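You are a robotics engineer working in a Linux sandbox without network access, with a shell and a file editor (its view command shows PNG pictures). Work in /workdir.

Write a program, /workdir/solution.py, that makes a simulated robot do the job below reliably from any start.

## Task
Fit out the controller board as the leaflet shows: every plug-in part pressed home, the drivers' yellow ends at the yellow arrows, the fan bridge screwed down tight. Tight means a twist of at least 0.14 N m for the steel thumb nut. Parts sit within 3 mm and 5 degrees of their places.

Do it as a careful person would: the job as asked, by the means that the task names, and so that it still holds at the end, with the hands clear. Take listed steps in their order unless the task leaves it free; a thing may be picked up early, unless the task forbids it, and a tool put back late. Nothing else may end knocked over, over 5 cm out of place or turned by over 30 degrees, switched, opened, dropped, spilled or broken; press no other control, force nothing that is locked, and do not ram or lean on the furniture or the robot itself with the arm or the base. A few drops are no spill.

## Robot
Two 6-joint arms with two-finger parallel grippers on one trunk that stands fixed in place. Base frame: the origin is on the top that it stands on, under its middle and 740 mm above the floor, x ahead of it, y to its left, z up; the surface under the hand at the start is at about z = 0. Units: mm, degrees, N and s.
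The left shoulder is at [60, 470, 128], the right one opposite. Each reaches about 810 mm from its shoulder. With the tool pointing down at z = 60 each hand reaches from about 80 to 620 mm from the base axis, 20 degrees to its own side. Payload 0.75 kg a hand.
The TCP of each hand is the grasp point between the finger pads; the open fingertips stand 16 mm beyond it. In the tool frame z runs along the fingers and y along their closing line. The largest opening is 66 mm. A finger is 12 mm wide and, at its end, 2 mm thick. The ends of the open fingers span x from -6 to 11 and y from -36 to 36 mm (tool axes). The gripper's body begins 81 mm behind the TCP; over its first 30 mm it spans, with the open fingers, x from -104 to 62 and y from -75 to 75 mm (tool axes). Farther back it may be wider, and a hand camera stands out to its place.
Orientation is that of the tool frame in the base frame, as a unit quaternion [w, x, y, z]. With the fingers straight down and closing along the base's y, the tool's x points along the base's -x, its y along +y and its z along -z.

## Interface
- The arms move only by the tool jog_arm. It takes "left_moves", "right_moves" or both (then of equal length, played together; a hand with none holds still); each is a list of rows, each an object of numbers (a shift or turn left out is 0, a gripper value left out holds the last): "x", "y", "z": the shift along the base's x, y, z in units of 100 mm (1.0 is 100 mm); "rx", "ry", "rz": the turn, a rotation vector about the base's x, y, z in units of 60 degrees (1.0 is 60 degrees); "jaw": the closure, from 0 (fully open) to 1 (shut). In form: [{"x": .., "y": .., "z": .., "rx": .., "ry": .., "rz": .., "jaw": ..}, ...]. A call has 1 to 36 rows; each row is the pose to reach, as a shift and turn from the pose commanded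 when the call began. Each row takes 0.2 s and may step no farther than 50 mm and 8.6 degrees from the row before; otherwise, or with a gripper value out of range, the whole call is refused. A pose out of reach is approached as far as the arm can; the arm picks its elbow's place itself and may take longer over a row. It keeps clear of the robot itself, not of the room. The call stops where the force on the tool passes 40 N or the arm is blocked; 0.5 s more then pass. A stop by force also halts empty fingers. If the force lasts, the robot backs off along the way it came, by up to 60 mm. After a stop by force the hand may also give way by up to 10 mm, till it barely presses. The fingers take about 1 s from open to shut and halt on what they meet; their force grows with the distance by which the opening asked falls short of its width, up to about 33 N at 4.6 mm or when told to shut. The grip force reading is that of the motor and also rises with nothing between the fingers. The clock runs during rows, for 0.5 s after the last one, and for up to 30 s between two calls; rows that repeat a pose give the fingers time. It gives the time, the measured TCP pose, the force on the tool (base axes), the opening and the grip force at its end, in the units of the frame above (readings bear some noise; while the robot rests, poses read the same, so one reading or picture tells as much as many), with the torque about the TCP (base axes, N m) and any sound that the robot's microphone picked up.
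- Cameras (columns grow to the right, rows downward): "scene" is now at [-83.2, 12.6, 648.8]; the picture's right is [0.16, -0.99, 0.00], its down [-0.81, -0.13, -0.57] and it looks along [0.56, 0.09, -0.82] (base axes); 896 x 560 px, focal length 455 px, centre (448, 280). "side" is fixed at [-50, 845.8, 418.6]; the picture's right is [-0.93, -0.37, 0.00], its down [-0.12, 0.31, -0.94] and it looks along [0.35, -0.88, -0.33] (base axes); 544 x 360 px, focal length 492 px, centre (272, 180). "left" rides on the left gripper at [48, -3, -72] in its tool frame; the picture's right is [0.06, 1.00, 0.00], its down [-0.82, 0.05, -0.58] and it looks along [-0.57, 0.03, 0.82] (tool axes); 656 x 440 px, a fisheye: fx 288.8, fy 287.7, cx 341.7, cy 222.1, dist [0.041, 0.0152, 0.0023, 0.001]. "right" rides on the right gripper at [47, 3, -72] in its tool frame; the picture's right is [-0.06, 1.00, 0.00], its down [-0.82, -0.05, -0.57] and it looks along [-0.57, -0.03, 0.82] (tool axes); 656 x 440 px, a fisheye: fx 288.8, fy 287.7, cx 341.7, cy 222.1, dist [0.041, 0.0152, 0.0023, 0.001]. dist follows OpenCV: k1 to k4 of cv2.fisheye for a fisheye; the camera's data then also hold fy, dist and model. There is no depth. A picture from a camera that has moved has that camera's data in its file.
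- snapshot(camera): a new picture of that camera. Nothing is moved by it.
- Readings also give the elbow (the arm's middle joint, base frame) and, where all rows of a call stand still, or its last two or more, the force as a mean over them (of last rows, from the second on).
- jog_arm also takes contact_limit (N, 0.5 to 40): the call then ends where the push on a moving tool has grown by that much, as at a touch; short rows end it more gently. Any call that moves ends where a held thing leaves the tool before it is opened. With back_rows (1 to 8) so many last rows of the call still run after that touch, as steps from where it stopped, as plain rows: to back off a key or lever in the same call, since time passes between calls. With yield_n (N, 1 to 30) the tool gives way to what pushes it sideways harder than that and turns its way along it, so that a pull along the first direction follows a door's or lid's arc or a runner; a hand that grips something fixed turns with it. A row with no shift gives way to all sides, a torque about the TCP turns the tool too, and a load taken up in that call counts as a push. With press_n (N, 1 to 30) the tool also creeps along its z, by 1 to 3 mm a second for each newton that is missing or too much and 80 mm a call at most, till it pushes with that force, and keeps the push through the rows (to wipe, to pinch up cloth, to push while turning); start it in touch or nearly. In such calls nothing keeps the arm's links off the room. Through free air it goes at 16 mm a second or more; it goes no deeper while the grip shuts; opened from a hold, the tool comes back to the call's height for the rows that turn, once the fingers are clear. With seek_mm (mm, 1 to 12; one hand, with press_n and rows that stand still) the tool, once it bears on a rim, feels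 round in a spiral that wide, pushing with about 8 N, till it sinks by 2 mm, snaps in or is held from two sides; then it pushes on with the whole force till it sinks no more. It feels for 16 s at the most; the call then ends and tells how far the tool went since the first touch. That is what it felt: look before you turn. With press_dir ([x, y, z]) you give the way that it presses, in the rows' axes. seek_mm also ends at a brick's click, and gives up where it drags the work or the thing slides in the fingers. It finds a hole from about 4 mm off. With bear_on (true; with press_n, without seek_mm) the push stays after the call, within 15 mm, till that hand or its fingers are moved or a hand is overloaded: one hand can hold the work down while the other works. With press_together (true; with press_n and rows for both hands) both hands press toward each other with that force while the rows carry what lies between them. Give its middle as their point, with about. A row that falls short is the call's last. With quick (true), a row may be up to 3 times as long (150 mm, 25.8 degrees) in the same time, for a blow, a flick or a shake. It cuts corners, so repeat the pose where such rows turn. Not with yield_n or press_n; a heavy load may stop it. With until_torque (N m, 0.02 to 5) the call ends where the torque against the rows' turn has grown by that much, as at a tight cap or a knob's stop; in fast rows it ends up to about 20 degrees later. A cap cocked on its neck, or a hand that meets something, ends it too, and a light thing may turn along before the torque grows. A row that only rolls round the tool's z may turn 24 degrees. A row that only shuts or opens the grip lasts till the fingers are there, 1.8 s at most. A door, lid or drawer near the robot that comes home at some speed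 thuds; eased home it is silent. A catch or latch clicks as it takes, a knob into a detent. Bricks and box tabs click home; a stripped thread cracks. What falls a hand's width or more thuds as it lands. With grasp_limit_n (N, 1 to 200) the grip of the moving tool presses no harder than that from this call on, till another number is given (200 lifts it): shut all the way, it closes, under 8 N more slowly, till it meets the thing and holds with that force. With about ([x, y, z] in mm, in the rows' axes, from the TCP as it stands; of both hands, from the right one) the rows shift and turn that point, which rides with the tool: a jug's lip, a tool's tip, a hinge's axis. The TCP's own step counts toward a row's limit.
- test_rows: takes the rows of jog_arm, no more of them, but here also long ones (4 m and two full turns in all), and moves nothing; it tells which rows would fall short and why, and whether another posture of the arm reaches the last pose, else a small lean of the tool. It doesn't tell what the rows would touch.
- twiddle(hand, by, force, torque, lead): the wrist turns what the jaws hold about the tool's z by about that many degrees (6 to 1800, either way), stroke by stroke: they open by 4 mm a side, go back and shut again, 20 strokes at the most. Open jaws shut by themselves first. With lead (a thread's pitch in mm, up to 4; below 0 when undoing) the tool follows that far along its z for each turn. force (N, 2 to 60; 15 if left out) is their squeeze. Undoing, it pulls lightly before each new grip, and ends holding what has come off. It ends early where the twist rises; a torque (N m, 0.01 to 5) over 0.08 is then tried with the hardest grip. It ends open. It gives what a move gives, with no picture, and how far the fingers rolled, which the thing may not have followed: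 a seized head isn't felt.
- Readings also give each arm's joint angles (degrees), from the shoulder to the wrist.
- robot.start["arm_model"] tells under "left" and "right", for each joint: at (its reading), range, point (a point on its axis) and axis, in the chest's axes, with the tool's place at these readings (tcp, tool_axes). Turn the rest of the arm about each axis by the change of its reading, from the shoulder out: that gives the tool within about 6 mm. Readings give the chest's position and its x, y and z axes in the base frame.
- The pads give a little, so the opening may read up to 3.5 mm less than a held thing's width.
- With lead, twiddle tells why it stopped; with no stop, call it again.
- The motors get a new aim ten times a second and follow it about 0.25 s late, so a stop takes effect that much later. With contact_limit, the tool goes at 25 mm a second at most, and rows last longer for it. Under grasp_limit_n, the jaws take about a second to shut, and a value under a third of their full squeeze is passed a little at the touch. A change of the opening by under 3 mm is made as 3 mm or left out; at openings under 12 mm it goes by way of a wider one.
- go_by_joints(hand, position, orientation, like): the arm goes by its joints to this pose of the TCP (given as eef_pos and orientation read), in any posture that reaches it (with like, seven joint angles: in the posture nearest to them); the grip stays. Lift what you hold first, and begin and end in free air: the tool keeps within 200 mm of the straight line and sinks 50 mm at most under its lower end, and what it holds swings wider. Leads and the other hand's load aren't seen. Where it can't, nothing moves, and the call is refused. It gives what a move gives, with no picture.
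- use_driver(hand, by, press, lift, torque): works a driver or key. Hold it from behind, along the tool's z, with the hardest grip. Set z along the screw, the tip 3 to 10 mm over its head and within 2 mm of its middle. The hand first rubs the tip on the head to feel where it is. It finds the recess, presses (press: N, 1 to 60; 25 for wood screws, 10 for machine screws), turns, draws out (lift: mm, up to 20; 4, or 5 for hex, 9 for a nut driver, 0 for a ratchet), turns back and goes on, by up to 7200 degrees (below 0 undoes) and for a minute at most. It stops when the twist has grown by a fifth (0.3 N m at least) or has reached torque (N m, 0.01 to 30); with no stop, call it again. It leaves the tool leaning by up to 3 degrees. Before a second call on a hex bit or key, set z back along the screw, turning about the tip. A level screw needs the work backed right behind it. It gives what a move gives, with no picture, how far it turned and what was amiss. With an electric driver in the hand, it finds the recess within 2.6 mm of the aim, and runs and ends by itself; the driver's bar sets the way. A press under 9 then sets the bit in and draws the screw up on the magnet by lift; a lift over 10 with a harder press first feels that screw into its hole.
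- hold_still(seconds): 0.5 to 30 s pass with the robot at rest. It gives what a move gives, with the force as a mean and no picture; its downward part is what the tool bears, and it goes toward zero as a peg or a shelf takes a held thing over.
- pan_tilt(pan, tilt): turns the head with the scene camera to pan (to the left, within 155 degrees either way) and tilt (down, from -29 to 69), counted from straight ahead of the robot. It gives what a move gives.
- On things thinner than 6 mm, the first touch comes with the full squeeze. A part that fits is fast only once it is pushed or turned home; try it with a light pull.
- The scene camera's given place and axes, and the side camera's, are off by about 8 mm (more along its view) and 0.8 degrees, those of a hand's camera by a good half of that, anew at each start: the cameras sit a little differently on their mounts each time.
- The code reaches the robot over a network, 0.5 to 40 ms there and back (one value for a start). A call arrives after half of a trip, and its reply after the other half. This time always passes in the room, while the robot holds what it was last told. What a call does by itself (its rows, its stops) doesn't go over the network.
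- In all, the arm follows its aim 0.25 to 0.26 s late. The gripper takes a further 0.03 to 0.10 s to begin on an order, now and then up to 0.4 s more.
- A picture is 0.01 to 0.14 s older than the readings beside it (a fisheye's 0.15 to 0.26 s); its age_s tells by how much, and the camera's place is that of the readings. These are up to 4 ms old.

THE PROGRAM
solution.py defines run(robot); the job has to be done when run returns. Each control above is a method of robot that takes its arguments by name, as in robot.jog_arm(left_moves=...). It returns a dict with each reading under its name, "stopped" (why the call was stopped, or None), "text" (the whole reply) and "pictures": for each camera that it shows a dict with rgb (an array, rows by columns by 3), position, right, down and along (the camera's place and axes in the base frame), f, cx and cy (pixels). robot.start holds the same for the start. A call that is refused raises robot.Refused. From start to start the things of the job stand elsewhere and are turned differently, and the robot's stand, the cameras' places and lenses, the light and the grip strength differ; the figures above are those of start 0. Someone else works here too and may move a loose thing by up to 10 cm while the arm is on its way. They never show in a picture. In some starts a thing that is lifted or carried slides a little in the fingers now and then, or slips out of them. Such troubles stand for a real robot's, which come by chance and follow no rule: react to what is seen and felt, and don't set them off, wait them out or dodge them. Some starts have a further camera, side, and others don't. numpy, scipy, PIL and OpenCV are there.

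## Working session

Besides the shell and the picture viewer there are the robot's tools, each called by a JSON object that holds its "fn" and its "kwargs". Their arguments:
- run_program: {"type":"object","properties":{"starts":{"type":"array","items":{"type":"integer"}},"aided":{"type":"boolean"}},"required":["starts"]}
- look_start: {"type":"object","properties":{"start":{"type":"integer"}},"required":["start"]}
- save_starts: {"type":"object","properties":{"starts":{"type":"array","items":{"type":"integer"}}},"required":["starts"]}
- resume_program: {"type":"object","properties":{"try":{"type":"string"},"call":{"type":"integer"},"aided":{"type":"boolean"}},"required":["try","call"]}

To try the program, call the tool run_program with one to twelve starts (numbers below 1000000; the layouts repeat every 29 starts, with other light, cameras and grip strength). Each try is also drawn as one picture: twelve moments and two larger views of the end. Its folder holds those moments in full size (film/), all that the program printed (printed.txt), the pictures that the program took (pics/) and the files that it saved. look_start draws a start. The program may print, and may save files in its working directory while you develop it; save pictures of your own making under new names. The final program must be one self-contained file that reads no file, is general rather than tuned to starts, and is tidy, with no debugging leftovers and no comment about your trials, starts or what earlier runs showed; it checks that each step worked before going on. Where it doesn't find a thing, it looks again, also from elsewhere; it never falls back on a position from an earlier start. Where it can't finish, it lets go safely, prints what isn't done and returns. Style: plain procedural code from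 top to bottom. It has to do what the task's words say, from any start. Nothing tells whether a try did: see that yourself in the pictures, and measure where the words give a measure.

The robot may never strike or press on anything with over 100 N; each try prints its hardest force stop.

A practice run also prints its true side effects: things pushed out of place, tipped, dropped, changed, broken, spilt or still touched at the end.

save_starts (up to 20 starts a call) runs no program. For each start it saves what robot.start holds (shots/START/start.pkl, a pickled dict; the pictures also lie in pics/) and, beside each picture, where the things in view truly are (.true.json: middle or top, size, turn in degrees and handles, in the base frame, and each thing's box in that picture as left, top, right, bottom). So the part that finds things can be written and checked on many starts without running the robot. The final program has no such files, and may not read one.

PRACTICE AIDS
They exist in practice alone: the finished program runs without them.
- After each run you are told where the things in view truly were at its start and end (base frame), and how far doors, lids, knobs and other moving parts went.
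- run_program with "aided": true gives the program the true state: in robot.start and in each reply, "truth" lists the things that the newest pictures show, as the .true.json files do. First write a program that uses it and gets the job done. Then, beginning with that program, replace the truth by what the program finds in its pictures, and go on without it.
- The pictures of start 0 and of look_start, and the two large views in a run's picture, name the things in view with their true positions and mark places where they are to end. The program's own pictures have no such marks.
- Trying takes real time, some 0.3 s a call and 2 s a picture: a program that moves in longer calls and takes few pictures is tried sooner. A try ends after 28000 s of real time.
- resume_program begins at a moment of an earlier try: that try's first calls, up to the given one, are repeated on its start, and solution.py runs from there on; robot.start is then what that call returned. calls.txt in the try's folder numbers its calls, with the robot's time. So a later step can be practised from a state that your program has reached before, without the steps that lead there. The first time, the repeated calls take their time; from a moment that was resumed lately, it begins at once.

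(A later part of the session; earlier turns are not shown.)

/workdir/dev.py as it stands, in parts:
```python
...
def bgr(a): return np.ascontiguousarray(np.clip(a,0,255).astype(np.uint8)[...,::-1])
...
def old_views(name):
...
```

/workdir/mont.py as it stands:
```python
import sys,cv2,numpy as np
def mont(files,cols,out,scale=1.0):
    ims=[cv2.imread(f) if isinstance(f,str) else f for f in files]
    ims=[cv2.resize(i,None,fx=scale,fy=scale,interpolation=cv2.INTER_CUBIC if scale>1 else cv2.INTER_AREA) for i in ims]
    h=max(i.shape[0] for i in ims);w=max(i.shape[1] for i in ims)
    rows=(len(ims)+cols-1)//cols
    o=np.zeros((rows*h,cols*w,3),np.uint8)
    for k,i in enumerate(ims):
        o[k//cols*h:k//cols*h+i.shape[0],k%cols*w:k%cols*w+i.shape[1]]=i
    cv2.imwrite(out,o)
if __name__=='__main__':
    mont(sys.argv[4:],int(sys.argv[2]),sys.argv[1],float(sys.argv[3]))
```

View /workdir/v/a.png

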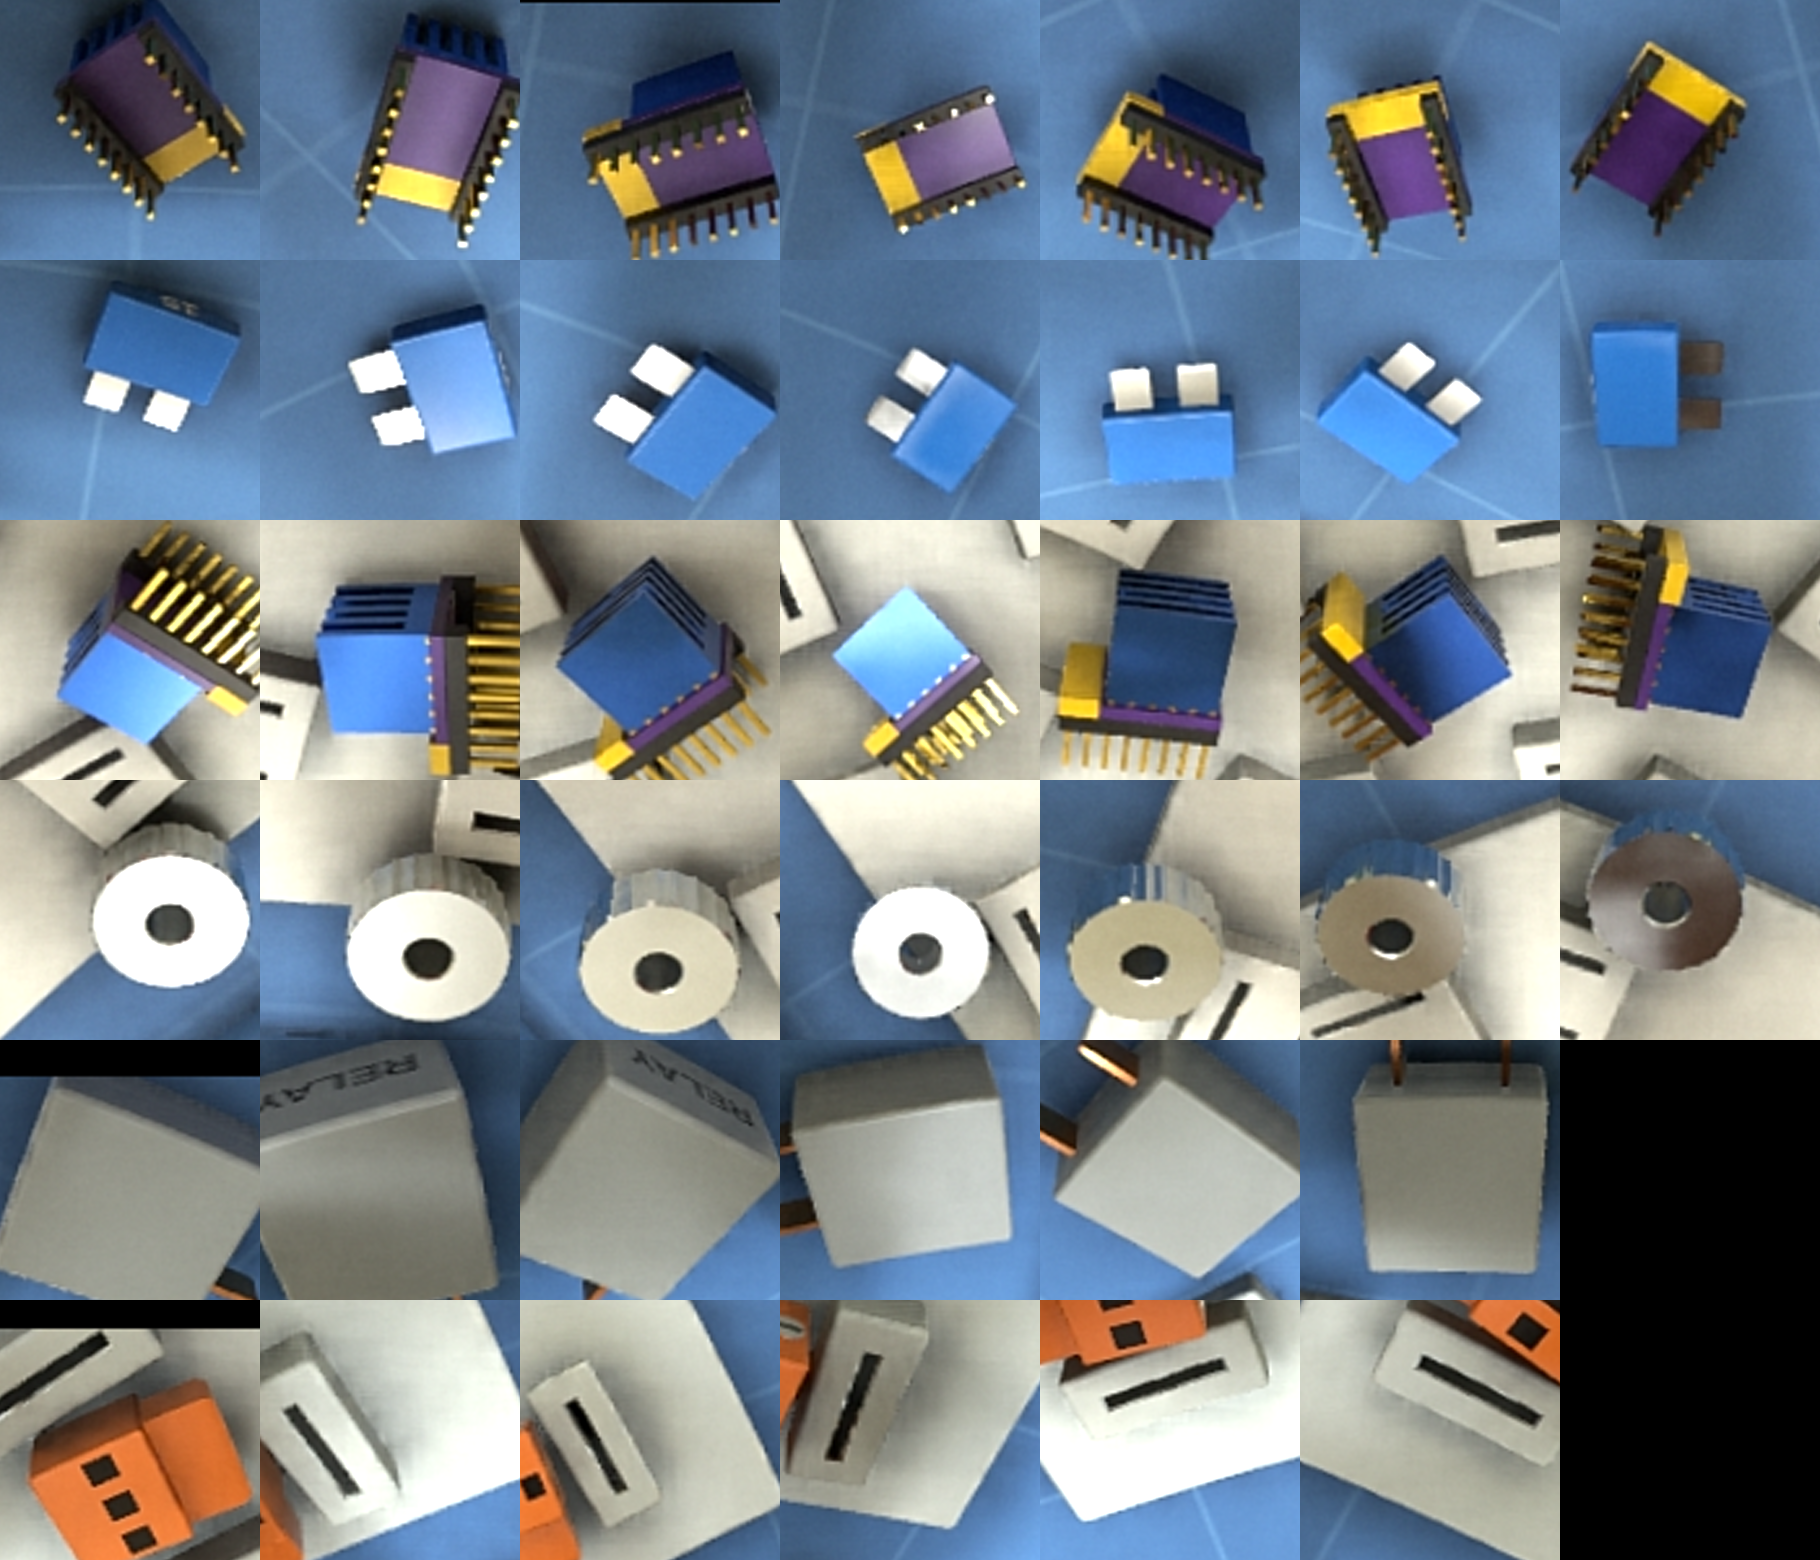

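View /workdir/v/b.png

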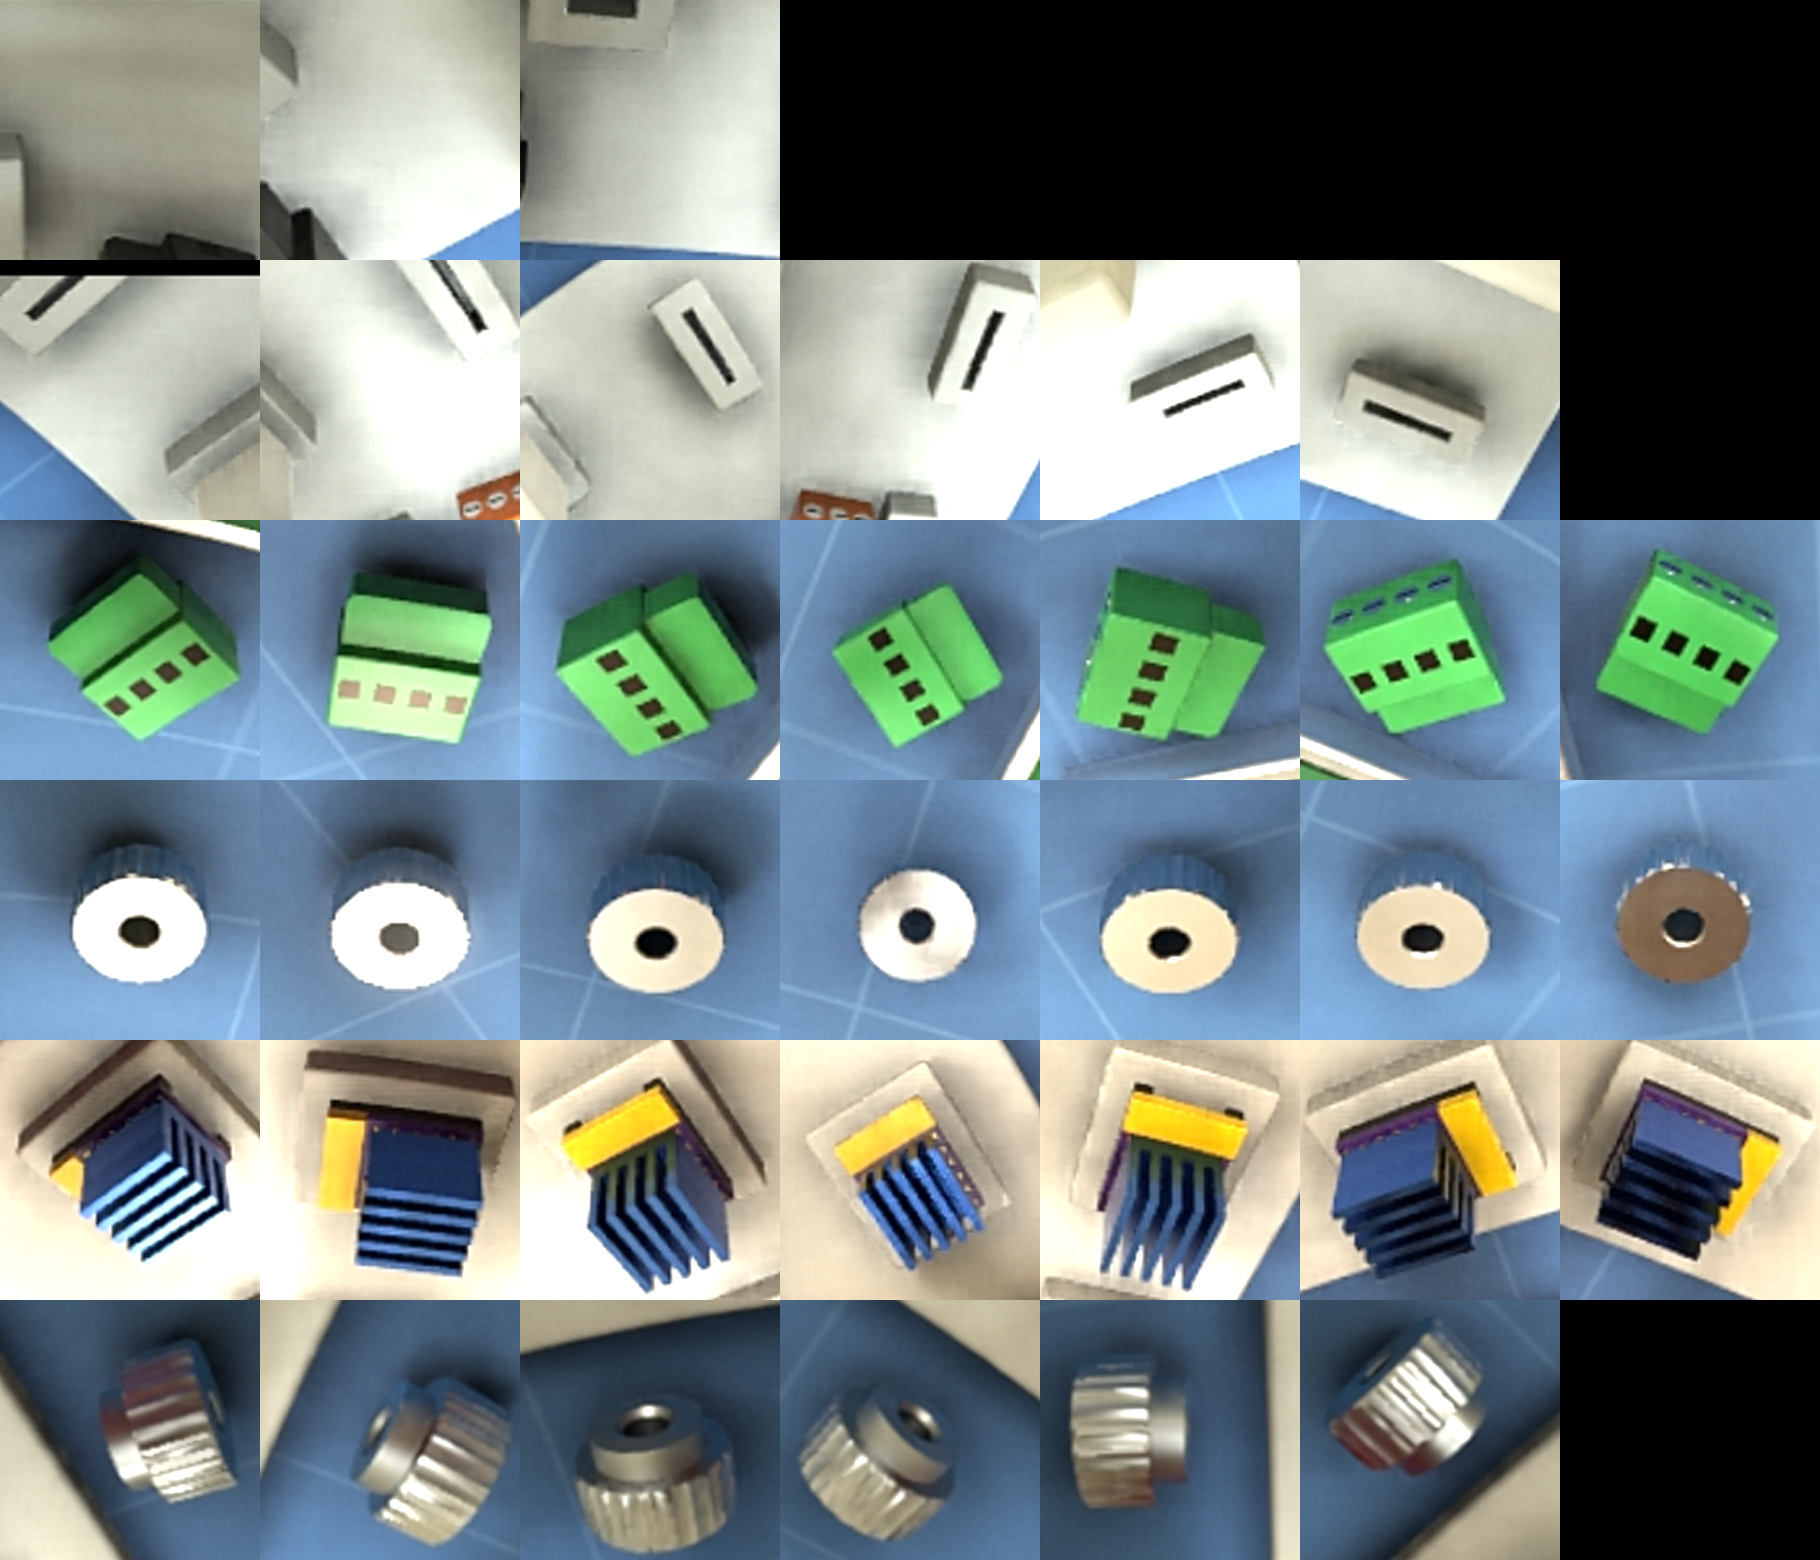

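```bash
cd /workdir; cat > t6.py <<'E'
from dev import *
s,V=old_views('grip')
R=[v for v in V if v.hand=='right']; print(len(R))
mont([bgr((R[i].image/255)**0.6*300)[20:330,130:560] for i in (0,2,4,5,7,9)],3,'v/a.png',1.4)
L=[v for v in V if v.hand=='left']
mont([bgr((L[i].image/255)**0.6*300) for i in (0,3,4,6)],2,'v/b.png',1.3)
E
python t6.py | cut -c1-260
```

```text
14
```

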